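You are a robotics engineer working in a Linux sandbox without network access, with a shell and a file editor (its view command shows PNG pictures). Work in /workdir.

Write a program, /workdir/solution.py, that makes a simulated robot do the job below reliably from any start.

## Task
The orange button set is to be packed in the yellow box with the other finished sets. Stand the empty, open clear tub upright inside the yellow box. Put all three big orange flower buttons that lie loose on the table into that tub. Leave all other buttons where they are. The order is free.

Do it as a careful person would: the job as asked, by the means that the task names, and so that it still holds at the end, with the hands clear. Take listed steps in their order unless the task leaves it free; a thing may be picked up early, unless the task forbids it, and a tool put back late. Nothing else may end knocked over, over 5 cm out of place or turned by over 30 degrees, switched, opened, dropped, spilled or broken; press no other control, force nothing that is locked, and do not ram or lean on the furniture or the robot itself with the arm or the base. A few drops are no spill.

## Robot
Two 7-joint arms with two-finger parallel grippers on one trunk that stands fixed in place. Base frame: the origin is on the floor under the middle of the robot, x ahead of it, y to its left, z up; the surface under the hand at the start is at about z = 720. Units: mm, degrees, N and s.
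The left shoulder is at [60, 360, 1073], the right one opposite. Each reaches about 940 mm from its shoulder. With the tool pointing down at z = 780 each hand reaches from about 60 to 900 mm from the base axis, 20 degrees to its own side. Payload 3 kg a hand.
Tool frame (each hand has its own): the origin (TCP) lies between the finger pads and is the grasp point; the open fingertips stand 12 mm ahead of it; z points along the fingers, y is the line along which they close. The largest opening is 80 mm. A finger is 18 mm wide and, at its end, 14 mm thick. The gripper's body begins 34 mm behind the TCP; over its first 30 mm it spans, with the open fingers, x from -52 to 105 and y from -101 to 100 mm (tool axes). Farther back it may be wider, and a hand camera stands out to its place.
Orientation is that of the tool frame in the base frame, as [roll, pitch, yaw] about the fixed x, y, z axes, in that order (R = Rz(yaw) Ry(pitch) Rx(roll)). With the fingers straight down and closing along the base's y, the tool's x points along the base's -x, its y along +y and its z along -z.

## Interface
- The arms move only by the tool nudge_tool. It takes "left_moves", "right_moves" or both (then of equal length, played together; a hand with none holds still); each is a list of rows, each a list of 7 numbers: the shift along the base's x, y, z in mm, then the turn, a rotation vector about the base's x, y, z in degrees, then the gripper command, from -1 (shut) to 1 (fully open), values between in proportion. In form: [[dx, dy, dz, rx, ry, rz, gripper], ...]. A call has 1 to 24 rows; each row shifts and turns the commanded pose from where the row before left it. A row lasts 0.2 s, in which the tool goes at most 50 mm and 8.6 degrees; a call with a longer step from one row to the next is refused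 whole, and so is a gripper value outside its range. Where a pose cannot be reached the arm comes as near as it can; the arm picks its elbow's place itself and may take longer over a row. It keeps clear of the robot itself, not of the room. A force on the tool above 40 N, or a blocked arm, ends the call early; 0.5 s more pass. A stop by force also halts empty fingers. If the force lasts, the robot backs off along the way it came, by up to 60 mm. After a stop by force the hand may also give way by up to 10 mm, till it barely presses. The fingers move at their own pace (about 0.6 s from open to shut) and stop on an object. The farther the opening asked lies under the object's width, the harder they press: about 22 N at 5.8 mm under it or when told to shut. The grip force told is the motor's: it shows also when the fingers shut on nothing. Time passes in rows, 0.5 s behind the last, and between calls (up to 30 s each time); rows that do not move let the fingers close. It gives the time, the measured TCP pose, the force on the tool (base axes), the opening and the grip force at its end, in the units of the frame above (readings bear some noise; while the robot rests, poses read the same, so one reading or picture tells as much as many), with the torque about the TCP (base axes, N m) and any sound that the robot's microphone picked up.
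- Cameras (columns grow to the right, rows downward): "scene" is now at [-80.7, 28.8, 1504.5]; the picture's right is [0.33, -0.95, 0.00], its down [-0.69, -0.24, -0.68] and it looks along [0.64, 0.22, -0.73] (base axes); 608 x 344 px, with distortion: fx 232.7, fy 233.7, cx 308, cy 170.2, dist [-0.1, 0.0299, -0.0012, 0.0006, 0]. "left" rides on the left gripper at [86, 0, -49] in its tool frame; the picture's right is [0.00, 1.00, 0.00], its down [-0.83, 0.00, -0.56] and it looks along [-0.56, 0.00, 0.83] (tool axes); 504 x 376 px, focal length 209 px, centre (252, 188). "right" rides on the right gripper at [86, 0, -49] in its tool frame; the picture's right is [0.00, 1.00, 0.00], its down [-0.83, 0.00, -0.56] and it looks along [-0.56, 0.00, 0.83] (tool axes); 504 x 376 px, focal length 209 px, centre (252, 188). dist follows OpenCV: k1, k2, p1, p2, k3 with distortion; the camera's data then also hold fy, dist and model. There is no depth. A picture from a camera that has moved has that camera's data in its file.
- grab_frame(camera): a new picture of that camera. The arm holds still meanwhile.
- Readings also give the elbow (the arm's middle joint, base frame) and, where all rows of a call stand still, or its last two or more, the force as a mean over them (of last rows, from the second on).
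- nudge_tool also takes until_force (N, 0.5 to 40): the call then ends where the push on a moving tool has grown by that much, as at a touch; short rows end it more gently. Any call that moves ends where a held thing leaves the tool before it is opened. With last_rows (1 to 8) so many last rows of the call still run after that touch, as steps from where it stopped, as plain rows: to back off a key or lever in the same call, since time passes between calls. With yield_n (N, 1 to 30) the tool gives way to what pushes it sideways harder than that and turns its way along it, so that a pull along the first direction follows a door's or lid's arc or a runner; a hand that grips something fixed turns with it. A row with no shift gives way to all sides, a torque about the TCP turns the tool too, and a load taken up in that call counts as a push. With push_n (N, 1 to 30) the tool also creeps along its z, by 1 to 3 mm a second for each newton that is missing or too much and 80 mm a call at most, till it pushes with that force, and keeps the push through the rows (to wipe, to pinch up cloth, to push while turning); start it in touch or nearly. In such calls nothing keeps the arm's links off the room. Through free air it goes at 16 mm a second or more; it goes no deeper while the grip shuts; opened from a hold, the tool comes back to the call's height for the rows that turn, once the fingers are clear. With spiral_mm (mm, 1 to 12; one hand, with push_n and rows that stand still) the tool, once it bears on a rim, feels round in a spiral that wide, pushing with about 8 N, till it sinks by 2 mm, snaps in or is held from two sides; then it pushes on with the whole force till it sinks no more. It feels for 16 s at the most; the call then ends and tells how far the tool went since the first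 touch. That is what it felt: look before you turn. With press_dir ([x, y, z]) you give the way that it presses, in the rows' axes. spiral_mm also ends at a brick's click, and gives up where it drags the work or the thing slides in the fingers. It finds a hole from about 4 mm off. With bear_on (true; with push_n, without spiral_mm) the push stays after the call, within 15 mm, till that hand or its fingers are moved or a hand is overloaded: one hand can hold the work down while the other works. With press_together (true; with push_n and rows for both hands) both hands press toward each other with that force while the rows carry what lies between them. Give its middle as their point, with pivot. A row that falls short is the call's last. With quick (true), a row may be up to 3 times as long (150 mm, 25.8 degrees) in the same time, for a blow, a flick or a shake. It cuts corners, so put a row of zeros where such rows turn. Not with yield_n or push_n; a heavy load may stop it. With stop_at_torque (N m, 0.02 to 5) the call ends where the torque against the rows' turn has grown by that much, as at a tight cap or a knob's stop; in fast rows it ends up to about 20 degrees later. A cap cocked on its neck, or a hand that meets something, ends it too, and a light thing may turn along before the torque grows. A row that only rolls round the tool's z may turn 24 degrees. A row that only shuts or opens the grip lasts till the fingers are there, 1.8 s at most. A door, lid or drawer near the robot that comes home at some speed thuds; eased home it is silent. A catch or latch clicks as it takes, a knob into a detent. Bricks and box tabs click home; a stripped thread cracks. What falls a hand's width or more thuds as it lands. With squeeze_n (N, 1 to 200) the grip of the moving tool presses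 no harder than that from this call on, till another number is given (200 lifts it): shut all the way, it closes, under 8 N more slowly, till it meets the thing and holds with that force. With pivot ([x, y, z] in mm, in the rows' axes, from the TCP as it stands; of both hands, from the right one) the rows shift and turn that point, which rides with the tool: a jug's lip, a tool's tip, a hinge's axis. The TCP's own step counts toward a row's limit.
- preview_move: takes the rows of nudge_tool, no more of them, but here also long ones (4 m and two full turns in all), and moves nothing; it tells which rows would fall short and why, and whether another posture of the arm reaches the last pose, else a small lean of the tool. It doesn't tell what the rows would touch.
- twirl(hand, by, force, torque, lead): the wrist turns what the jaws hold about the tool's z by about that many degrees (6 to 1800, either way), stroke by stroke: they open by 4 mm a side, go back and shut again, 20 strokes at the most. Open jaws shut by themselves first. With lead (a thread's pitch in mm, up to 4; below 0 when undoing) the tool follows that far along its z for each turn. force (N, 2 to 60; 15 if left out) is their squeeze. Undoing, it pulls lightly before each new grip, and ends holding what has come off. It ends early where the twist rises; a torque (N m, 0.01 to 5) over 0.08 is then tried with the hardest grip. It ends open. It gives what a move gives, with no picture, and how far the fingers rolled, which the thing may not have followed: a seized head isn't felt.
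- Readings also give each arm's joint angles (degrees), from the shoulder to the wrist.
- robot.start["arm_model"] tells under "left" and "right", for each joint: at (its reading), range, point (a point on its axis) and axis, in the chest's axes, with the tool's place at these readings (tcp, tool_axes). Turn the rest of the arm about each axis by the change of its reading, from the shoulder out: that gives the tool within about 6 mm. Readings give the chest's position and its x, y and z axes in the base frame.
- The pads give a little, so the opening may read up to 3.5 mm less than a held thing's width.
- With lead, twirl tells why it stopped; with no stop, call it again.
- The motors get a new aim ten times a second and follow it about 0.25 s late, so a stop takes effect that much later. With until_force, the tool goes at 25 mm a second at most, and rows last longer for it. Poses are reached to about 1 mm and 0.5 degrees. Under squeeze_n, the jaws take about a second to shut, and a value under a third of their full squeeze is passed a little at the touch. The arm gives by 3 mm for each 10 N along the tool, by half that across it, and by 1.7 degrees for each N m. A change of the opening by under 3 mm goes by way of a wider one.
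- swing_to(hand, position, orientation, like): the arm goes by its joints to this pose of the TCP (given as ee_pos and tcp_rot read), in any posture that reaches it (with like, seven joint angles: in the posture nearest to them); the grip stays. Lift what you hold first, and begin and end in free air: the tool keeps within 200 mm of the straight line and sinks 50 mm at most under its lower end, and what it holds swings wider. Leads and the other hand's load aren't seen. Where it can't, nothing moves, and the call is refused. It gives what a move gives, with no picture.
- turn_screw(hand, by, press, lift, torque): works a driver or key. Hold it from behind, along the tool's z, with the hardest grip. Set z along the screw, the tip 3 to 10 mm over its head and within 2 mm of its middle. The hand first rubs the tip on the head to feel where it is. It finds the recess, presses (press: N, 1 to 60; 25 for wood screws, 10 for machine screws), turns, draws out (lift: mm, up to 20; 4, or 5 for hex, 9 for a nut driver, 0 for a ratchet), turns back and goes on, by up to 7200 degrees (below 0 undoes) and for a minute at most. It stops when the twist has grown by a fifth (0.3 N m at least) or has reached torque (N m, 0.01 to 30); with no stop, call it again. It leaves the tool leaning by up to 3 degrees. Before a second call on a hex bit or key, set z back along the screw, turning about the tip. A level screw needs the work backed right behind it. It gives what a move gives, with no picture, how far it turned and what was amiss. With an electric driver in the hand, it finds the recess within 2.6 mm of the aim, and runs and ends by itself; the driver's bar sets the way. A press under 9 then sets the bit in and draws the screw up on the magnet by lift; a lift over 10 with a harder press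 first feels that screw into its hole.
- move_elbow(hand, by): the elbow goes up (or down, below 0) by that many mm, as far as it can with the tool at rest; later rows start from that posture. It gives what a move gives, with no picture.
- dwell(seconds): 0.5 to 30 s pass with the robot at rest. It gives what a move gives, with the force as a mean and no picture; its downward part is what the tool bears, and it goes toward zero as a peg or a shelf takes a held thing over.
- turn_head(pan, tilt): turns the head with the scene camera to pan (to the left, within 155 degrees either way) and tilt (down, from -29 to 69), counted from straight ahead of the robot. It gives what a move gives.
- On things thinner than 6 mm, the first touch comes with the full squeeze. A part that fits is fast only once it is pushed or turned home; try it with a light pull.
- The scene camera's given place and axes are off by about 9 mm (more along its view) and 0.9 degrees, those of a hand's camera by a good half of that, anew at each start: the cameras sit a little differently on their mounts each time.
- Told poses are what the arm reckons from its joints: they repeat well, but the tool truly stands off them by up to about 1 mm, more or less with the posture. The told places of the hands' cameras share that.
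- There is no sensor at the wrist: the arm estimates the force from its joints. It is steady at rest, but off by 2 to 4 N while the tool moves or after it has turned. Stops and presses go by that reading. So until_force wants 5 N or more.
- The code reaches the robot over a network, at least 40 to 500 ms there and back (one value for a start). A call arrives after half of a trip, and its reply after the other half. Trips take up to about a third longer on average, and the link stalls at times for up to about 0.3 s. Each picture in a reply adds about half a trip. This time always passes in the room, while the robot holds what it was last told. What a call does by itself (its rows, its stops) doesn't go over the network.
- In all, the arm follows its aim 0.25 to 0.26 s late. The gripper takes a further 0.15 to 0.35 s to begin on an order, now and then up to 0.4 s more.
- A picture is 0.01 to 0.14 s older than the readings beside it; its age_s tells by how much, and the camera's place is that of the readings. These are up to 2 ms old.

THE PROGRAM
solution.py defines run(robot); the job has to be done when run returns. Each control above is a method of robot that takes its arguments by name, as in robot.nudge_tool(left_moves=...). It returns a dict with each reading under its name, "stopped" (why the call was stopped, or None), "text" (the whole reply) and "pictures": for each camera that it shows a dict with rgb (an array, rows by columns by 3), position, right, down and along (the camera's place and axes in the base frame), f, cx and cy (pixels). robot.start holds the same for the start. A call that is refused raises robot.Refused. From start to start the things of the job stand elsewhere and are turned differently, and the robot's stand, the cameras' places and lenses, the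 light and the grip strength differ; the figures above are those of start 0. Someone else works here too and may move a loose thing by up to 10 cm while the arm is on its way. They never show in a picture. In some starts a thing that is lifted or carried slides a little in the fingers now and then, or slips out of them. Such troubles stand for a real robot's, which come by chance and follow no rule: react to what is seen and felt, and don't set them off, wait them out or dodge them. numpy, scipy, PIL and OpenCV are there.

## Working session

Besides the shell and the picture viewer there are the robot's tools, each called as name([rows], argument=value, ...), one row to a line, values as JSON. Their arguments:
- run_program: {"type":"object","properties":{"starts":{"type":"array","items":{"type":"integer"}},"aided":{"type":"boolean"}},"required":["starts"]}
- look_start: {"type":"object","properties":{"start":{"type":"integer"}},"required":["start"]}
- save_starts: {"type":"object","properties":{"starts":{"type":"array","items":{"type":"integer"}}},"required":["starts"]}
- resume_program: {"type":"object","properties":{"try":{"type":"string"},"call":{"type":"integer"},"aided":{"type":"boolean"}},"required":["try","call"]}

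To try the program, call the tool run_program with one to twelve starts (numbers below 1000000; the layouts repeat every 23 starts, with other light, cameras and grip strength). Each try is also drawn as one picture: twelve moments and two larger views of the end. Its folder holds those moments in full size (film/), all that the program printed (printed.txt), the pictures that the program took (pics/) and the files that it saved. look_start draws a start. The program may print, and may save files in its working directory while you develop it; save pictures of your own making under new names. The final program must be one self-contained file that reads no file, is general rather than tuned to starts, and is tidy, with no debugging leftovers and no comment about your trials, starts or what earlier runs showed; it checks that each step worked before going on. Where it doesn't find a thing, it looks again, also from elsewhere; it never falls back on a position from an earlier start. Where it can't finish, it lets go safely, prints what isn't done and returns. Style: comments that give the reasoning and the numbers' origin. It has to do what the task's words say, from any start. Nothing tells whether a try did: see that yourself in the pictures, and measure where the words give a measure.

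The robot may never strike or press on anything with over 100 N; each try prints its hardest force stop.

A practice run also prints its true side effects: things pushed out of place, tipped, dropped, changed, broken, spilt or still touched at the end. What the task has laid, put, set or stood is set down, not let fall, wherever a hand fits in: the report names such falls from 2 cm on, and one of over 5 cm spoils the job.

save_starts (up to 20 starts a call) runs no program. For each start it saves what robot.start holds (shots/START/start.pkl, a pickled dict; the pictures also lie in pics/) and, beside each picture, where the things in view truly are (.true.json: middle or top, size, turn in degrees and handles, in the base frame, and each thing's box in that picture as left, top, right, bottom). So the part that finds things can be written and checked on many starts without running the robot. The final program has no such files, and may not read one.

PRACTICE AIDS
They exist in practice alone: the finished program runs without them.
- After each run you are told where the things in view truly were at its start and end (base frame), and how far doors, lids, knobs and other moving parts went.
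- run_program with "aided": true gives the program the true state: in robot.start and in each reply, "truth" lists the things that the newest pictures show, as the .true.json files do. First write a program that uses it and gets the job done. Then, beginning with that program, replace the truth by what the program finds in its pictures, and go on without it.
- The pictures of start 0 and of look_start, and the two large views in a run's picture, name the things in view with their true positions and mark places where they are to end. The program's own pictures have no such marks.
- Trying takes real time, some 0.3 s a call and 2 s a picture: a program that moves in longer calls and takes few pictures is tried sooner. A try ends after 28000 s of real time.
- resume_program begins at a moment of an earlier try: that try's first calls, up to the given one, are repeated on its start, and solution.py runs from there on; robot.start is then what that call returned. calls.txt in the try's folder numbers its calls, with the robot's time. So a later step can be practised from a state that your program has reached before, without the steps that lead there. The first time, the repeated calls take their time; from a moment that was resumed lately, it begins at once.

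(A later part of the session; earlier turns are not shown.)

```bash
cd /workdir; cat > dev/collect.py <<'E'
import pickle, numpy as np
from scipy.spatial.transform import Rotation as Rot
DOWN=np.diag([-1.,1,-1]); SH={'left':np.array([60,360.]),'right':np.array([60,-360.])}
def axes(yaw,pitch=0,roll=0): return DOWN@Rot.from_euler('ZYX',[-yaw,pitch,roll],degrees=True).as_matrix()
class A:
    def __init__(s,robot):
        s.r=robot; s.st=robot.start; s.g={'left':1,'right':1}; s.cmd={}; s.log=[]
        for h in SH:
            R=Rot.from_euler('xyz',s.st[h+'_tcp_rot'],degrees=True).as_matrix()
            e=Rot.from_matrix(DOWN@R).as_euler('ZYX',degrees=True)
            s.cmd[h]=np.r_[s.st[h+'_ee_pos'],-e[0],e[1],e[2]]
    def rows(s,h,goal,n):
        P=np.linspace(s.cmd[h],goal,n+1); out=[]
        for a,b in zip(P,P[1:]):
            out.append([*map(float,b[:3]-a[:3]),*map(float,Rot.from_matrix(axes(*b[3:])@axes(*a[3:]).T).as_rotvec(degrees=True)),s.g[h]])
        return out
    def go(s,**goals):
        n=1
        for h,g in goals.items():
            d=np.array(g)-s.cmd[h]; n=max(n,np.linalg.norm(d[:3])/48,np.linalg.norm(d[3:])/8.2)
        n=int(np.ceil(n)); R={h+'_moves':s.rows(h,np.array(g,float),n) for h,g in goals.items()}
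        for i in range(0,n,24): s.st=s.r.nudge_tool(**{k:v[i:i+24] for k,v in R.items()})
        for h,g in goals.items():
            s.cmd[h]=np.array(g,float); e=np.linalg.norm(s.st[h+'_ee_pos']-s.cmd[h][:3])
            if e>2.5 or s.st['stopped']: print('OFF',h,np.round(g),e,s.st['stopped'],s.st[h+'_joint angles'])
    def pic(s,c,tag):
        r=s.r.grab_frame(camera=c); s.log.append((tag,c,r['pictures'][c],r['truth'],dict(s.st,pictures=None,truth=None))); return r
def campose(c,yaw,pitch): return np.r_[np.array(c)-axes(yaw,pitch)@[86,0,-49],yaw,pitch,0]
def aim(t,yaw,pitch,H,off=0):
    back=H*np.tan(np.radians(34-pitch-off)); a=np.radians(yaw)
    return campose([t[0]-back*np.cos(a),t[1]-back*np.sin(a),720+H],yaw,pitch)
def az(h,p): d=np.array(p[:2])-SH[h]; return np.degrees(np.arctan2(d[1],d[0]))
def run(robot):
    a=A(robot); T=list(robot.start['truth'])
    for c in ('scene','left','right'): a.log.append(('start',c,robot.start['pictures'][c],robot.start['truth'],None))
    a.go(left=campose([400,140,1120],0,22),right=campose([400,-240,1120],0,22))
    T+=a.pic('left','s1')['truth']+a.pic('right','s1')['truth']
    a.go(left=campose([570,140,1060],0,15),right=campose([570,-270,1060],0,15))
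    T+=a.pic('left','s2')['truth']+a.pic('right','s2')['truth']
    tub=[t for t in T if t['name']=='sorting tub'][0]; box=[t for t in T if t['name']=='yellow box' and 'top' in t][0]
    B=np.unique([t['centre'] for t in T if t['name'].startswith('20 mm')],axis=0)
    print('B',B.tolist(),tub['centre'],tub['yaw'],box['top'],box['yaw'])
    for h,o,park in (('right','left',[380,400,1000,0,0,0]),('left','right',[380,-420,1000,0,0,0])):
        b=min(B,key=lambda b:abs(np.linalg.norm(b[:2]-SH[h])-500)); z=az(h,b)
        a.go(**{o:park,h:aim(b,z-40,0,190,10)}); a.pic(h,'c1')
        a.go(**{h:aim(b,z+40,30,190,-10)}); a.pic(h,'c2')
        c=tub['centre']; a.go(**{h:aim(c,az(h,c),20,210,10)}); a.pic(h,'tub')
    c=np.array(box['top'])
    a.go(left=aim(c,-86,25,240,0)); a.pic('left','box1')
    a.go(left=aim(c+[40,0,0],-86,25,190,9)); a.pic('left','box2')
    a.go(left=aim(c-[40,0,0],-86,25,190,9)); a.pic('left','box3')
    r=robot.preview_move(left_moves=[[300,-300,-100,0,0,0,1]]); print({k:v for k,v in r.items() if k!='truth'})
    r=robot.preview_move(left_moves=[[-100,0,0,0,0,90,1],[0,0,-50,0,0,0,1]]); print({k:v for k,v in r.items() if k!='truth'})
    pickle.dump(a.log,open('log.pkl','wb'))
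E
cp dev/collect.py solution.py
```

```text
(no output)
```

run_program(starts=[1,3,4,6,7,9,11,14], aided=true)

```text
start 1: the program ran to its end; ended at 37 s after 26 calls; force stops 0; side effects: none; picture: runs/011_start1/film.png
truly, at the start (base frame, mm): sorting tub middle [348.0, -41.0, 740.0], turned -13.0 degrees; yellow box top [668.0, 104.0, 722.0], turned -87.0 degrees; 20 mm spare flower button middle [532.0, -426.0, 722.0], turned -25.0 degrees; 20 mm spare flower button middle [378.0, 168.0, 722.0], turned -175.0 degrees; 20 mm spare flower button middle [441.0, -252.0, 722.0], turned -136.0 degrees; yellow box middle [668.0, 104.0, 761.0], turned -87.0 degrees; pink button bag middle [626.0, 100.0, 724.0], its own corners [[607.0, 146.0, 725.0], [577.0, 104.0, 727.0], [640.0, 59.0, 723.0], [670.0, 101.0, 723.0]], 100% lying open; 15 mm flower button middle [601.0, -484.0, 733.0], turned -57.0 degrees; grey button bag middle [638.0, 102.0, 727.0], its own corners [[649.0, 150.0, 724.0], [600.0, 133.0, 732.0], [625.0, 60.0, 727.0], [674.0, 77.0, 722.0]], 100% lying open; 12.5 mm button middle [571.0, -434.0, 722.0], turned -70.0 degrees; 12.5 mm button middle [566.0, -393.0, 722.0], turned -50.0 degrees; 12.5 mm button middle [592.0, -412.0, 722.0], turned -90.0 degrees; empty zip bag middle [618.0, -19.0, 723.0], its own corners [[595.0, 25.0, 720.0], [569.0, -20.0, 721.0], [636.0, -59.0, 723.0], [663.0, -14.0, 723.0]], 100% lying open; empty zip bag middle [612.0, -26.0, 722.0], its own corners [[566.0, -10.0, 720.0], [577.0, -61.0, 721.0], [653.0, -43.0, 723.0], [642.0, 7.0, 723.0]], 100% lying open; 12.5 mm domed button middle [593.0, -498.0, 727.0], turned 167.0 degrees; 12.5 mm domed button middle [604.0, -504.0, 730.0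], turned 135.0 degrees
truly, at the end (base frame, mm): sorting tub middle [348.0, -41.0, 740.0], turned -13.0 degrees; yellow box top [668.0, 104.0, 722.0], turned -87.0 degrees; 20 mm spare flower button middle [532.0, -426.0, 722.0], turned -25.0 degrees; 20 mm spare flower button middle [441.0, -252.0, 722.0], turned -136.0 degrees; yellow box middle [668.0, 104.0, 761.0], turned -87.0 degrees; 12 mm domed button middle [657.0, 87.0, 729.0], turned -78.0 degrees; 12 mm domed button middle [663.0, 77.0, 727.0], turned -55.0 degrees; silver button bag middle [661.0, 93.0, 732.0], its own corners [[710.0, 85.0, 731.0], [690.0, 131.0, 744.0], [619.0, 103.0, 736.0], [638.0, 57.0, 724.0]], 100% lying open; 12 mm domed button middle [659.0, 98.0, 732.0], turned -78.0 degrees; 12 mm button middle [637.0, 102.0, 729.0], turned -74.0 degrees; 12 mm domed button middle [668.0, 90.0, 729.0], turned -77.0 degrees; 12 mm domed button middle [674.0, 81.0, 728.0], turned -78.0 degrees; 12 mm button middle [626.0, 106.0, 729.0], turned -75.0 degrees; 12 mm domed button middle [669.0, 102.0, 732.0], turned -78.0 degrees; 12 mm button middle [613.0, 95.0, 724.0], turned -64.0 degrees; grey button bag middle [638.0, 102.0, 727.0], its own corners [[649.0, 150.0, 724.0], [600.0, 133.0, 732.0], [625.0, 60.0, 727.0], [674.0, 77.0, 722.0]], 100% lying open
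B [[378.0, 168.0, 722.0], [441.0, -252.0, 722.0], [532.0, -426.0, 722.0]] [348.0, -41.0, 740.0] -13.0 [668.0, 104.0, 722.0] -87.0
{'stopped': None, 'text': 'left hand would fall short: row 1 (row 1: the arm is stretched; short by 333.0 mm and 0.0 degrees; no clear posture reaches the last pose from here)', 'left hand would fall short': 'row 1 (row 1: the arm is stretched; short by 333.0 mm and 0.0 degrees; no clear posture reaches the last pose from here)', 'pictures': {}}
{'stopped': None, 'text': 'every row is in reach', 'every row is in reach': '', 'pictures': {}}

start 3: the program ran to its end; ended at 27 s after 26 calls; force stops 0; side effects: none; picture: runs/011_start3/film.png
truly, at the start (base frame, mm): sorting tub middle [417.0, 14.0, 740.0], turned -111.0 degrees; yellow box top [590.0, 170.0, 722.0], turned 94.0 degrees; yellow box middle [590.0, 170.0, 761.0], turned 94.0 degrees; unzipped bag middle [649.0, -227.0, 721.0], its own corners [[669.0, -182.0, 721.0], [617.0, -189.0, 720.0], [628.0, -266.0, 721.0], [679.0, -259.0, 721.0]], 100% lying open; 12 mm domed button middle [573.0, 191.0, 729.0], turned 104.0 degrees; 12 mm domed button middle [584.0, 195.0, 727.0], turned 103.0 degrees; 12.5 mm button middle [566.0, -343.0, 722.0], turned -50.0 degrees; 12 mm domed button middle [595.0, 199.0, 727.0], turned 125.0 degrees; 12 mm button middle [544.0, 179.0, 731.0], turned 91.0 degrees; silver button bag middle [596.0, 182.0, 732.0], its own corners [[548.0, 191.0, 730.0], [567.0, 145.0, 743.0], [639.0, 172.0, 736.0], [620.0, 219.0, 724.0]], 100% lying open; 12 mm domed button middle [579.0, 181.0, 730.0], turned 106.0 degrees; 12 mm button middle [555.0, 176.0, 731.0], turned 93.0 degrees; 12 mm domed button middle [601.0, 189.0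, 729.0], turned 101.0 degrees; 12 mm domed button middle [590.0, 186.0, 729.0], turned 103.0 degrees; 12.5 mm button middle [592.0, -362.0, 722.0], turned -90.0 degrees; 12 mm button middle [540.0, 168.0, 733.0], turned 104.0 degrees
truly, at the end (base frame, mm): sorting tub middle [483.0, 7.0, 740.0], turned -112.0 degrees; yellow box top [590.0, 170.0, 722.0], turned 94.0 degrees; 20 mm spare flower button middle [446.0, -82.0, 722.0], turned 158.0 degrees; 20 mm spare flower button middle [382.0, 141.0, 722.0], turned 65.0 degrees; yellow box middle [590.0, 170.0, 761.0], turned 94.0 degrees; 12 mm button middle [565.0, 149.0, 734.0], turned 124.0 degrees; 12 mm button middle [554.0, 154.0, 735.0], turned 94.0 degrees; 12 mm button middle [569.0, 159.0, 732.0], turned 118.0 degrees; 12 mm button middle [537.0, 138.0, 724.0], turned 97.0 degrees; 12 mm button middle [558.0, 165.0, 733.0], turned 112.0 degrees; black button bag middle [547.0, 148.0, 726.0], its own corners [[509.0, 180.0, 724.0], [501.0, 129.0, 726.0], [578.0, 117.0, 729.0], [586.0, 168.0, 727.0]], 100% lying open; 12 mm button middle [545.0, 147.0, 725.0], turned 106.0 degrees; 12 mm flower button middle [574.0, 145.0, 724.0], turned 100.0 degrees; 12 mm flower button middle [583.0, 139.0, 725.0], turned 95.0 degrees; 12 mm button middle [540.0, 168.0, 733.0], turned 104.0 degrees; green button bag middle [543.0, 169.0, 732.0], its own corners [[569.0, 128.0, 738.0], [592.0, 173.0, 729.0], [522.0, 208.0, 726.0], [499.0, 163.0, 736.0]], 100% lying open
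B [[245.0, -46.0, 722.0], [382.0, 141.0, 722.0], [446.0, -82.0, 722.0]] [417.0, 14.0, 740.0] -111.0 [590.0, 170.0, 722.0] 94.0
{'stopped': None, 'text': 'left hand would fall short: row 1 (row 1: the arm is stretched; short by 229.0 mm and 0.0 degrees; no clear posture reaches the last pose from here)', 'left hand would fall short': 'row 1 (row 1: the arm is stretched; short by 229.0 mm and 0.0 degrees; no clear posture reaches the last pose from here)', 'pictures': {}}
{'stopped': None, 'text': 'every row is in reach', 'every row is in reach': '', 'pictures': {}}

start 4: the program ran to its end; ended at 34 s after 26 calls; force stops 0; side effects: none; picture: runs/011_start4/film.png
truly, at the start (base frame, mm): sorting tub middle [422.0, -212.0, 740.0], turned -72.0 degrees; yellow box top [671.0, 176.0, 722.0], turned -88.0 degrees; 20 mm spare flower button middle [744.0, -253.0, 722.0], turned 0.0 degrees; 20 mm spare flower button middle [435.0, 119.0, 722.0], turned -12.0 degrees; 20 mm spare flower button middle [449.0, -358.0, 722.0], turned -32.0 degrees; 12.5 mm button middle [616.0, -343.0, 722.0], turned -50.0 degrees; 12.5 mm button middle [621.0, -384.0, 722.0], turned -70.0 degrees; 18 mm spare button middle [530.0, -240.0, 722.0], turned -90.0 degrees; 12.5 mm button middle [642.0, -362.0, 722.0], turned -90.0 degrees; 12.5 mm flower button middle [637.0, -437.0, 728.0], turned -12.0 degrees; 15 mm flower button middle [651.0, -434.0, 733.0], turned -57.0 degrees; 12.5 mm domed button middle [643.0, -448.0, 727.0], turned 167.0 degrees; 12.5 mm domed button middle [654.0, -454.0, 730.0], turned 135.0 degrees; 15 mm button middle [648.0, -476.0, 730.0], turned 48.0 degrees; 15 mm button middle [681.0, -436.0, 730.0], turned 103.0 degrees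; 15 mm flower button middle [668.0, -463.0, 733.0], turned -81.0 degrees
truly, at the end (base frame, mm): sorting tub middle [422.0, -212.0, 740.0], turned -72.0 degrees; yellow box top [671.0, 176.0, 722.0], turned -88.0 degrees; 20 mm spare flower button middle [744.0, -253.0, 722.0], turned 0.0 degrees; 20 mm spare flower button middle [435.0, 119.0, 722.0], turned -12.0 degrees; 20 mm spare flower button middle [449.0, -358.0, 722.0], turned -32.0 degrees; yellow box middle [671.0, 176.0, 761.0], turned -88.0 degrees; 12 mm domed button middle [660.0, 158.0, 729.0], turned -80.0 degrees; silver button bag middle [664.0, 164.0, 732.0], its own corners [[712.0, 154.0, 730.0], [695.0, 201.0, 743.0], [622.0, 176.0, 736.0], [640.0, 129.0, 724.0]], 100% lying open; 12 mm domed button middle [665.0, 148.0, 727.0], turned -57.0 degrees; 12 mm domed button middle [662.0, 169.0, 731.0], turned -80.0 degrees; 12 mm button middle [640.0, 174.0, 729.0], turned -75.0 degrees; 12 mm domed button middle [671.0, 160.0, 729.0], turned -79.0 degrees; 12 mm button middle [629.0, 178.0, 729.0], turned -77.0 degrees; 12 mm domed button middle [676.0, 151.0, 727.0], turned -79.0 degrees; 12 mm domed button middle [672.0, 172.0, 732.0], turned -81.0 degrees; grey button bag middle [641.0, 174.0, 727.0], its own corners [[653.0, 222.0, 724.0], [604.0, 206.0, 732.0], [627.0, 132.0, 727.0], [676.0, 148.0, 722.0]], 100% lying open
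B [[435.0, 119.0, 722.0], [449.0, -358.0, 722.0], [744.0, -253.0, 722.0]] [422.0, -212.0, 740.0] -72.0 [671.0, 176.0, 722.0] -88.0
OFF right [436. 119. 861.  12.   0.   0.] 2.850862660843015 None [36.4, 28.0, 15.6, 114.3, -11.3, 39.1, 47.2]
OFF left [ 448. -254.  855.  -58.   20.    0.] 11.878911294185333 None [43.1, 66.4, 29.9, 48.1, -25.3, 91.1, 9.7]
OFF left [672. 157. 879. -86.  25.   0.] 10.034379382896452 None [1.6, 39.8, 26.4, 92.7, -40.9, 70.8, -39.1]
OFF left [715. 119. 829. -86.  25.   0.] 10.013901861505131 None [8.3, 53.9, 23.7, 74.8, -42.3, 74.3, -39.7]
OFF left [635. 119. 829. -86.  25.   0.] 11.737555794644996 None [4.3, 42.4, 27.0, 96.8, -42.9, 67.1, -31.7]
{'stopped': None, 'text': 'left hand would fall short: row 1 (row 1: the arm is stretched; short by 292.0 mm and 0.0 degrees; no clear posture reaches the last pose from here)', 'left hand would fall short': 'row 1 (row 1: the arm is stretched; short by 292.0 mm and 0.0 degrees; no clear posture reaches the last pose from here)', 'pictures': {}}
{'stopped': None, 'text': 'every row is in reach', 'every row is in reach': '', 'pictures': {}}

start 6: the program ran to its end; ended at 33 s after 26 calls; force stops 0; side effects: none; picture: runs/011_start6/film.png
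truly, at the start (base frame, mm): sorting tub middle [229.0, 44.0, 740.0], turned -21.0 degrees; yellow box top [618.0, 204.0, 722.0], turned -87.0 degrees; 20 mm spare flower button middle [523.0, -231.0, 722.0], turned -4.0 degrees; 20 mm spare flower button middle [335.0, 38.0, 722.0], turned -72.0 degrees; 20 mm spare flower button middle [512.0, -87.0, 722.0], turned -69.0 degrees; yellow box middle [618.0, 204.0, 761.0], turned -87.0 degrees; 12.5 mm button middle [542.0, -312.0, 722.0], turned -90.0 degrees; 12.5 mm button middle [516.0, -293.0, 722.0], turned -50.0 degrees; 15 mm flower button middle [551.0, -384.0, 733.0], turned -57.0 degrees; 12 mm button middle [576.0, 206.0, 729.0], turned -75.0 degrees; 12 mm button middle [572.0, 219.0, 729.0], turned -60.0 degrees; 12.5 mm button middle [521.0, -334.0, 722.0], turned -70.0 degrees; 12 mm button middle [553.0, 203.0, 724.0], turned -69.0 degrees; 12 mm button middle [584.0, 216.0, 729.0], turned -59.0 degrees; 12 mm button middle [563.0, 195.0, 724.0], turned -64.0 degrees; 12 mm button middle [553.0, 216.0, 724.0], turned -81.0 degrees
truly, at the end (base frame, mm): sorting tub middle [229.0, 44.0, 740.0], turned -21.0 degrees; yellow box top [618.0, 204.0, 722.0], turned -87.0 degrees; 20 mm spare flower button middle [523.0, -231.0, 722.0], turned -4.0 degrees; 20 mm spare flower button middle [335.0, 38.0, 722.0], turned -72.0 degrees; 20 mm spare flower button middle [512.0, -87.0, 722.0], turned -69.0 degrees; yellow box middle [618.0, 204.0, 761.0], turned -87.0 degrees; 12 mm domed button middle [607.0, 187.0, 729.0], turned -78.0 degrees; 12 mm domed button middle [613.0, 177.0, 727.0], turned -55.0 degrees; silver button bag middle [611.0, 193.0, 732.0], its own corners [[660.0, 185.0, 731.0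], [640.0, 231.0, 744.0], [569.0, 203.0, 736.0], [588.0, 157.0, 724.0]], 100% lying open; 12 mm domed button middle [609.0, 198.0, 732.0], turned -78.0 degrees; 12 mm button middle [587.0, 202.0, 729.0], turned -74.0 degrees; 12 mm domed button middle [624.0, 181.0, 728.0], turned -78.0 degrees; 12 mm domed button middle [618.0, 190.0, 729.0], turned -77.0 degrees; 12 mm button middle [576.0, 206.0, 729.0], turned -75.0 degrees; 12 mm domed button middle [619.0, 202.0, 732.0], turned -78.0 degrees; 12 mm button middle [563.0, 195.0, 724.0], turned -64.0 degrees
B [[335.0, 38.0, 722.0], [512.0, -87.0, 722.0], [523.0, -231.0, 722.0]] [229.0, 44.0, 740.0] -21.0 [618.0, 204.0, 722.0] -87.0
{'stopped': None, 'text': 'left hand would fall short: row 1 (row 1: the arm is stretched; short by 234.0 mm and 0.0 degrees; no clear posture reaches the last pose from here)', 'left hand would fall short': 'row 1 (row 1: the arm is stretched; short by 234.0 mm and 0.0 degrees; no clear posture reaches the last pose from here)', 'pictures': {}}
{'stopped': None, 'text': 'every row is in reach', 'every row is in reach': '', 'pictures': {}}

start 7: the program ran to its end; ended at 27 s after 26 calls; force stops 0; side effects: none; picture: runs/011_start7/film.png
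truly, at the start (base frame, mm): sorting tub middle [536.0, -35.0, 740.0], turned 153.0 degrees; yellow box top [718.0, 154.0, 722.0], turned -87.0 degrees; 20 mm spare flower button middle [436.0, -243.0, 722.0], turned 154.0 degrees; 20 mm spare flower button middle [431.0, -71.0, 722.0], turned 106.0 degrees; 20 mm spare flower button middle [511.0, -149.0, 722.0], turned -180.0 degrees; 18 mm spare button middle [530.0, -240.0, 722.0], turned -90.0 degrees; 12.5 mm button middle [616.0, -343.0, 722.0], turned -50.0 degrees; 12.5 mm button middle [621.0, -384.0, 722.0], turned -70.0 degrees; yellow box middle [718.0, 154.0, 761.0], turned -87.0 degrees; pink button bag middle [676.0, 150.0, 724.0], its own corners [[657.0, 196.0, 725.0], [627.0, 154.0, 727.0], [690.0, 109.0, 723.0], [720.0, 151.0, 723.0]], 100% lying open; grey button bag middle [688.0, 152.0, 727.0], its own corners [[699.0, 200.0, 724.0], [650.0, 183.0, 732.0], [675.0, 110.0, 727.0], [724.0, 127.0, 722.0]], 100% lying open; empty zip bag middle [668.0, 31.0, 723.0], its own corners [[645.0, 75.0, 720.0], [619.0, 30.0, 721.0], [686.0, -9.0, 723.0], [713.0, 36.0, 723.0]], 100% lying open; empty zip bag middle [662.0, 24.0, 722.0], its own corners [[616.0, 40.0, 720.0], [627.0, -11.0, 721.0], [703.0, 7.0, 723.0], [692.0, 57.0, 723.0]], 100% lying open; silver button bag middle [711.0, 143.0, 732.0], its own corners [[760.0, 135.0, 731.0], [740.0, 181.0, 744.0], [669.0, 153.0, 736.0], [688.0, 107.0, 724.0]], 100% lying open; unzipped bag middle [699.0, -227.0, 721.0], its own corners [[719.0, -182.0, 721.0], [667.0, -189.0, 720.0], [678.0, -266.0, 721.0], [729.0, -259.0, 721.0]], 100% lying open; orange button bag middle [708.0, 167.0, 728.0], its own corners [[756.0, 161.0, 722.0], [735.0, 207.0,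 726.0], [665.0, 175.0, 734.0], [686.0, 128.0, 729.0]], 100% lying open
truly, at the end (base frame, mm): sorting tub middle [536.0, -35.0, 740.0], turned 153.0 degrees; yellow box top [718.0, 154.0, 722.0], turned -87.0 degrees; 20 mm spare flower button middle [436.0, -243.0, 722.0], turned 154.0 degrees; 20 mm spare flower button middle [431.0, -71.0, 722.0], turned 106.0 degrees; 20 mm spare flower button middle [511.0, -149.0, 722.0], turned -180.0 degrees; yellow box middle [718.0, 154.0, 761.0], turned -87.0 degrees; 12 mm domed button middle [707.0, 137.0, 729.0], turned -78.0 degrees; 12 mm domed button middle [713.0, 127.0, 727.0], turned -55.0 degrees; silver button bag middle [711.0, 143.0, 732.0], its own corners [[760.0, 135.0, 731.0], [740.0, 181.0, 744.0], [669.0, 153.0, 736.0], [688.0, 107.0, 724.0]], 100% lying open; 12 mm domed button middle [709.0, 148.0, 732.0], turned -78.0 degrees; 12 mm button middle [687.0, 152.0, 729.0], turned -74.0 degrees; 12 mm domed button middle [718.0, 140.0, 729.0], turned -77.0 degrees; 12 mm domed button middle [724.0, 131.0, 728.0], turned -78.0 degrees; 12 mm button middle [676.0, 156.0, 729.0], turned -75.0 degrees; 12 mm button middle [663.0, 145.0, 724.0], turned -64.0 degrees; grey button bag middle [688.0, 152.0, 727.0], its own corners [[699.0, 200.0, 724.0], [650.0, 183.0, 732.0], [675.0, 110.0, 727.0], [724.0, 127.0, 722.0]], 100% lying open
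B [[431.0, -71.0, 722.0], [436.0, -243.0, 722.0], [511.0, -149.0, 722.0]] [536.0, -35.0, 740.0] 153.0 [718.0, 154.0, 722.0] -87.0
{'stopped': None, 'text': 'left hand would fall short: row 1 (row 1: the arm is stretched; short by 346.0 mm and 0.0 degrees; no clear posture reaches the last pose from here)', 'left hand would fall short': 'row 1 (row 1: the arm is stretched; short by 346.0 mm and 0.0 degrees; no clear posture reaches the last pose from here)', 'pictures': {}}
{'stopped': None, 'text': 'every row is in reach', 'every row is in reach': '', 'pictures': {}}

start 9: the program ran to its end; ended at 36 s after 26 calls; force stops 0; side effects: none; picture: runs/011_start9/film.png
truly, at the start (base frame, mm): sorting tub middle [545.0, -214.0, 740.0], turned 51.0 degrees; yellow box top [668.0, 104.0, 722.0], turned -87.0 degrees; 20 mm spare flower button middle [330.0, -212.0, 722.0], turned 22.0 degrees; 20 mm spare flower button middle [356.0, -128.0, 722.0], turned -16.0 degrees; 18 mm spare button middle [480.0, -290.0, 722.0], turned -90.0 degrees; yellow box middle [668.0, 104.0, 761.0], turned -87.0 degrees; 12 mm button middle [622.0, 119.0, 729.0], turned -60.0 degrees; 12 mm button middle [626.0, 105.0, 729.0], turned -75.0 degrees; 12 mm button middle [603.0, 103.0, 724.0], turned -69.0 degrees; 12 mm button middle [603.0, 115.0, 724.0], turned -81.0 degrees; 12 mm button middle [634.0, 115.0, 729.0], turned -59.0 degrees; 12 mm button middle [611.0, 125.0, 724.0], turned -68.0 degrees; 12 mm button middle [614.0, 108.0, 724.0], turned -89.0 degrees; 12 mm button middle [613.0, 95.0, 724.0], turned -64.0 degrees; pink button bag middle [626.0, 100.0, 724.0], its own corners [[607.0, 146.0, 725.0], [577.0, 103.0, 727.0], [640.0,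 58.0, 723.0], [670.0, 101.0, 723.0]], 100% lying open; grey button bag middle [638.0, 102.0, 727.0], its own corners [[649.0, 150.0, 724.0], [600.0, 133.0, 732.0], [625.0, 60.0, 727.0], [674.0, 76.0, 722.0]], 100% lying open
truly, at the end (base frame, mm): sorting tub middle [545.0, -214.0, 740.0], turned 51.0 degrees; yellow box top [668.0, 104.0, 722.0], turned -87.0 degrees; 20 mm spare flower button middle [330.0, -212.0, 722.0], turned 22.0 degrees; 20 mm spare flower button middle [401.0, 73.0, 722.0], turned -159.0 degrees; 20 mm spare flower button middle [356.0, -128.0, 722.0], turned -16.0 degrees; 12 mm button middle [622.0, 119.0, 729.0], turned -60.0 degrees; 12 mm button middle [603.0, 115.0, 724.0], turned -81.0 degrees; 12 mm button middle [626.0, 105.0, 729.0], turned -75.0 degrees; yellow box middle [668.0, 104.0, 761.0], turned -87.0 degrees; 12 mm button middle [603.0, 103.0, 724.0], turned -69.0 degrees; 12 mm button middle [611.0, 125.0, 724.0], turned -68.0 degrees; 12 mm button middle [614.0, 108.0, 724.0], turned -89.0 degrees; 12 mm button middle [634.0, 115.0, 729.0], turned -59.0 degrees; 12 mm button middle [621.0, 118.0, 724.0], turned -88.0 degrees; 12 mm button middle [630.0, 129.0, 727.0], turned -53.0 degrees; 12 mm button middle [613.0, 95.0, 724.0], turned -64.0 degrees
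B [[330.0, -212.0, 722.0], [356.0, -128.0, 722.0], [401.0, 73.0, 722.0]] [545.0, -214.0, 740.0] 51.0 [668.0, 104.0, 722.0] -87.0
OFF left [ 577. -252.  855.  -50.   20.    0.] 80.32244146846043 None [46.3, 71.7, 3.2, 33.6, 0.6, 96.6, 8.8]
OFF left [669.  85. 879. -86.  25.   0.] 80.14908633149984 None [29.6, 33.8, -5.1, 99.3, -19.8, 65.5, -39.0]
OFF left [712.  47. 829. -86.  25.   0.] 79.86844645526446 None [30.0, 48.3, -4.2, 81.9, -18.4, 69.0, -38.7]
OFF left [632.  47. 829. -86.  25.   0.] 80.13298691768162 None [32.6, 36.5, -3.4, 102.9, -20.2, 60.9, -32.4]
{'stopped': None, 'text': 'left hand would fall short: row 1 (row 1: the arm is stretched; short by 279.0 mm and 0.0 degrees; no clear posture reaches the last pose from here)', 'left hand would fall short': 'row 1 (row 1: the arm is stretched; short by 279.0 mm and 0.0 degrees; no clear posture reaches the last pose from here)', 'pictures': {}}
{'stopped': None, 'text': 'every row is in reach', 'every row is in reach': '', 'pictures': {}}

start 11: the program ran to its end; ended at 37 s after 26 calls; force stops 0; side effects: none; picture: runs/011_start11/film.png
truly, at the start (base frame, mm): sorting tub middle [369.0, -106.0, 740.0], turned -106.0 degrees; yellow box top [618.0, 204.0, 722.0], turned -87.0 degrees; 20 mm spare flower button middle [538.0, -128.0, 722.0], turned -57.0 degrees; 20 mm spare flower button middle [317.0, 111.0, 722.0], turned 2.0 degrees; 20 mm spare flower button middle [212.0, 2.0, 722.0], turned 161.0 degrees; yellow box middle [618.0, 204.0, 761.0], turned -87.0 degrees; 12 mm button middle [576.0, 206.0, 729.0], turned -75.0 degrees; 12 mm button middle [587.0, 202.0, 729.0], turned -74.0 degrees; silver button bag middle [611.0, 193.0, 732.0], its own corners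 [[660.0, 185.0, 731.0], [640.0, 231.0, 744.0], [569.0, 203.0, 736.0], [588.0, 157.0, 724.0]], 100% lying open; 12 mm button middle [572.0, 219.0, 729.0], turned -60.0 degrees; 12 mm domed button middle [609.0, 198.0, 732.0], turned -78.0 degrees; 12 mm button middle [584.0, 216.0, 729.0], turned -59.0 degrees; grey button bag middle [588.0, 202.0, 727.0], its own corners [[599.0, 250.0, 724.0], [550.0, 233.0, 732.0], [575.0, 160.0, 727.0], [624.0, 177.0, 722.0]], 100% lying open; 12 mm domed button middle [607.0, 187.0, 729.0], turned -78.0 degrees; 12 mm button middle [563.0, 195.0, 724.0], turned -64.0 degrees; 12 mm domed button middle [619.0, 202.0, 732.0], turned -78.0 degrees
truly, at the end (base frame, mm): sorting tub middle [369.0, -106.0, 740.0], turned -106.0 degrees; yellow box top [618.0, 204.0, 722.0], turned -87.0 degrees; 20 mm spare flower button middle [538.0, -128.0, 722.0], turned -57.0 degrees; 20 mm spare flower button middle [317.0, 111.0, 722.0], turned 2.0 degrees; 20 mm spare flower button middle [212.0, 2.0, 722.0], turned 161.0 degrees; yellow box middle [618.0, 204.0, 761.0], turned -87.0 degrees; 12 mm domed button middle [607.0, 187.0, 729.0], turned -78.0 degrees; 12 mm domed button middle [613.0, 177.0, 727.0], turned -55.0 degrees; silver button bag middle [611.0, 193.0, 732.0], its own corners [[660.0, 185.0, 731.0], [640.0, 231.0, 744.0], [569.0, 203.0, 736.0], [588.0, 157.0, 724.0]], 100% lying open; 12 mm domed button middle [609.0, 198.0, 732.0], turned -78.0 degrees; 12 mm button middle [587.0, 202.0, 729.0], turned -74.0 degrees; 12 mm domed button middle [618.0, 190.0, 729.0], turned -77.0 degrees; 12 mm domed button middle [624.0, 181.0, 728.0], turned -78.0 degrees; 12 mm button middle [576.0, 206.0, 729.0], turned -75.0 degrees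; 12 mm button middle [563.0, 195.0, 724.0], turned -64.0 degrees; 12 mm domed button middle [619.0, 202.0, 732.0], turned -78.0 degrees
B [[212.0, 2.0, 722.0], [317.0, 111.0, 722.0], [538.0, -128.0, 722.0]] [369.0, -106.0, 740.0] -106.0 [618.0, 204.0, 722.0] -87.0
{'stopped': None, 'text': 'left hand would fall short: row 1 (row 1: the arm is stretched; short by 232.0 mm and 0.0 degrees; no clear posture reaches the last pose from here)', 'left hand would fall short': 'row 1 (row 1: the arm is stretched; short by 232.0 mm and 0.0 degrees; no clear posture reaches the last pose from here)', 'pictures': {}}
{'stopped': None, 'text': 'every row is in reach', 'every row is in reach': '', 'pictures': {}}

start 14: the program ran to its end; ended at 28 s after 26 calls; force stops 0; side effects: none; picture: runs/011_start14/film.png
truly, at the start (base frame, mm): sorting tub middle [282.0, -161.0, 740.0], turned 159.0 degrees; yellow box top [645.0, 124.0, 722.0], turned 93.0 degrees; 20 mm spare flower button middle [596.0, -388.0, 722.0], turned 62.0 degrees; 20 mm spare flower button middle [497.0, 38.0, 722.0], turned 133.0 degrees; 20 mm spare flower button middle [574.0, -240.0, 722.0], turned 11.0 degrees; 12 mm button middle [595.0, 123.0, 733.0], turned 104.0 degrees; yellow box middle [645.0, 124.0, 761.0], turned 93.0 degrees; green button bag middle [598.0, 124.0, 732.0], its own corners [[623.0, 82.0, 738.0], [647.0, 127.0, 729.0], [578.0, 163.0, 726.0], [554.0, 118.0, 736.0]], 100% lying open; black button bag middle [601.0, 103.0, 726.0], its own corners [[565.0, 136.0, 724.0], [556.0, 85.0, 726.0], [632.0, 71.0, 729.0], [641.0, 122.0, 727.0]], 100% lying open; mint button bag middle [603.0, 119.0, 729.0], its own corners [[580.0, 162.0, 723.0],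 [554.0, 118.0, 732.0], [621.0, 79.0, 734.0], [647.0, 124.0, 729.0]], 100% lying open; empty zip bag middle [618.0, -19.0, 723.0], its own corners [[595.0, 25.0, 720.0], [569.0, -20.0, 721.0], [636.0, -59.0, 723.0], [663.0, -14.0, 723.0]], 100% lying open; empty zip bag middle [612.0, -26.0, 722.0], its own corners [[566.0, -10.0, 720.0], [577.0, -61.0, 721.0], [653.0, -43.0, 723.0], [642.0, 7.0, 723.0]], 100% lying open; silver button bag middle [652.0, 136.0, 732.0], its own corners [[603.0, 145.0, 730.0], [622.0, 98.0, 743.0], [694.0, 125.0, 736.0], [676.0, 172.0, 724.0]], 100% lying open; orange button bag middle [655.0, 112.0, 728.0], its own corners [[607.0, 118.0, 722.0], [628.0, 71.0, 726.0], [698.0, 103.0, 734.0], [677.0, 150.0, 729.0]], 100% lying open; empty zip bag middle [638.0, -18.0, 721.0], its own corners [[641.0, 31.0, 721.0], [596.0, 7.0, 720.0], [632.0, -62.0, 721.0], [678.0, -38.0, 721.0]], 100% lying open; 18 mm spare button middle [480.0, -290.0, 722.0], turned -90.0 degrees
truly, at the end (base frame, mm): sorting tub middle [282.0, -161.0, 740.0], turned 159.0 degrees; yellow box top [645.0, 124.0, 722.0], turned 93.0 degrees; 20 mm spare flower button middle [596.0, -388.0, 722.0], turned 62.0 degrees; 20 mm spare flower button middle [497.0, 38.0, 722.0], turned 133.0 degrees; 20 mm spare flower button middle [574.0, -240.0, 722.0], turned 11.0 degrees; yellow box middle [645.0, 124.0, 761.0], turned 93.0 degrees; 12 mm button middle [618.0, 104.0, 734.0], turned 117.0 degrees; 12 mm button middle [608.0, 109.0, 735.0], turned 107.0 degrees; 12 mm button middle [624.0, 114.0, 732.0], turned 117.0 degrees; 12 mm button middle [592.0, 93.0, 724.0], turned 96.0 degrees; 12 mm button middle [613.0, 119.0, 733.0], turned 105.0 degrees; black button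 bag middle [601.0, 103.0, 726.0], its own corners [[565.0, 136.0, 724.0], [556.0, 85.0, 726.0], [632.0, 71.0, 729.0], [641.0, 122.0, 727.0]], 100% lying open; 12 mm button middle [599.0, 102.0, 725.0], turned 105.0 degrees; 12 mm flower button middle [638.0, 93.0, 725.0], turned 94.0 degrees; 12 mm flower button middle [628.0, 99.0, 724.0], turned 99.0 degrees; 12 mm button middle [595.0, 123.0, 733.0], turned 104.0 degrees
B [[497.0, 38.0, 722.0], [574.0, -240.0, 722.0], [596.0, -388.0, 722.0]] [282.0, -161.0, 740.0] 159.0 [645.0, 124.0, 722.0] 93.0
{'stopped': None, 'text': 'left hand would fall short: row 1 (row 1: the arm is stretched; short by 304.0 mm and 0.0 degrees; no clear posture reaches the last pose from here)', 'left hand would fall short': 'row 1 (row 1: the arm is stretched; short by 304.0 mm and 0.0 degrees; no clear posture reaches the last pose from here)', 'pictures': {}}
{'stopped': None, 'text': 'every row is in reach', 'every row is in reach': '', 'pictures': {}}
```

```bash
cd /workdir; cat > dev/ml.py <<'E'
import sys, pickle, cv2, numpy as np
# montage from logs: out scale tags(comma: tag:cam) dirs...
out,sc,tags=sys.argv[1],float(sys.argv[2]),[t.split(':') for t in sys.argv[3].split(',')]
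rows=[]
for d in sys.argv[4:]:
    L=pickle.load(open(d+'/log.pkl','rb')); r=[]
    for t,c in tags:
        p=[e for e in L if e[0]==t and e[1]==c][0][2]
        r.append(cv2.resize(p['rgb'][:,:,::-1],None,fx=sc,fy=sc,interpolation=cv2.INTER_AREA))
    rows.append(np.hstack(r))
cv2.imwrite(out,np.vstack(rows))
E
python dev/ml.py dev/a.png 0.8 s1:right,s2:left,tub:right,box2:left runs/011_start1 runs/011_start4 runs/011_start6 runs/011_start14
```

```text
(no output)
```

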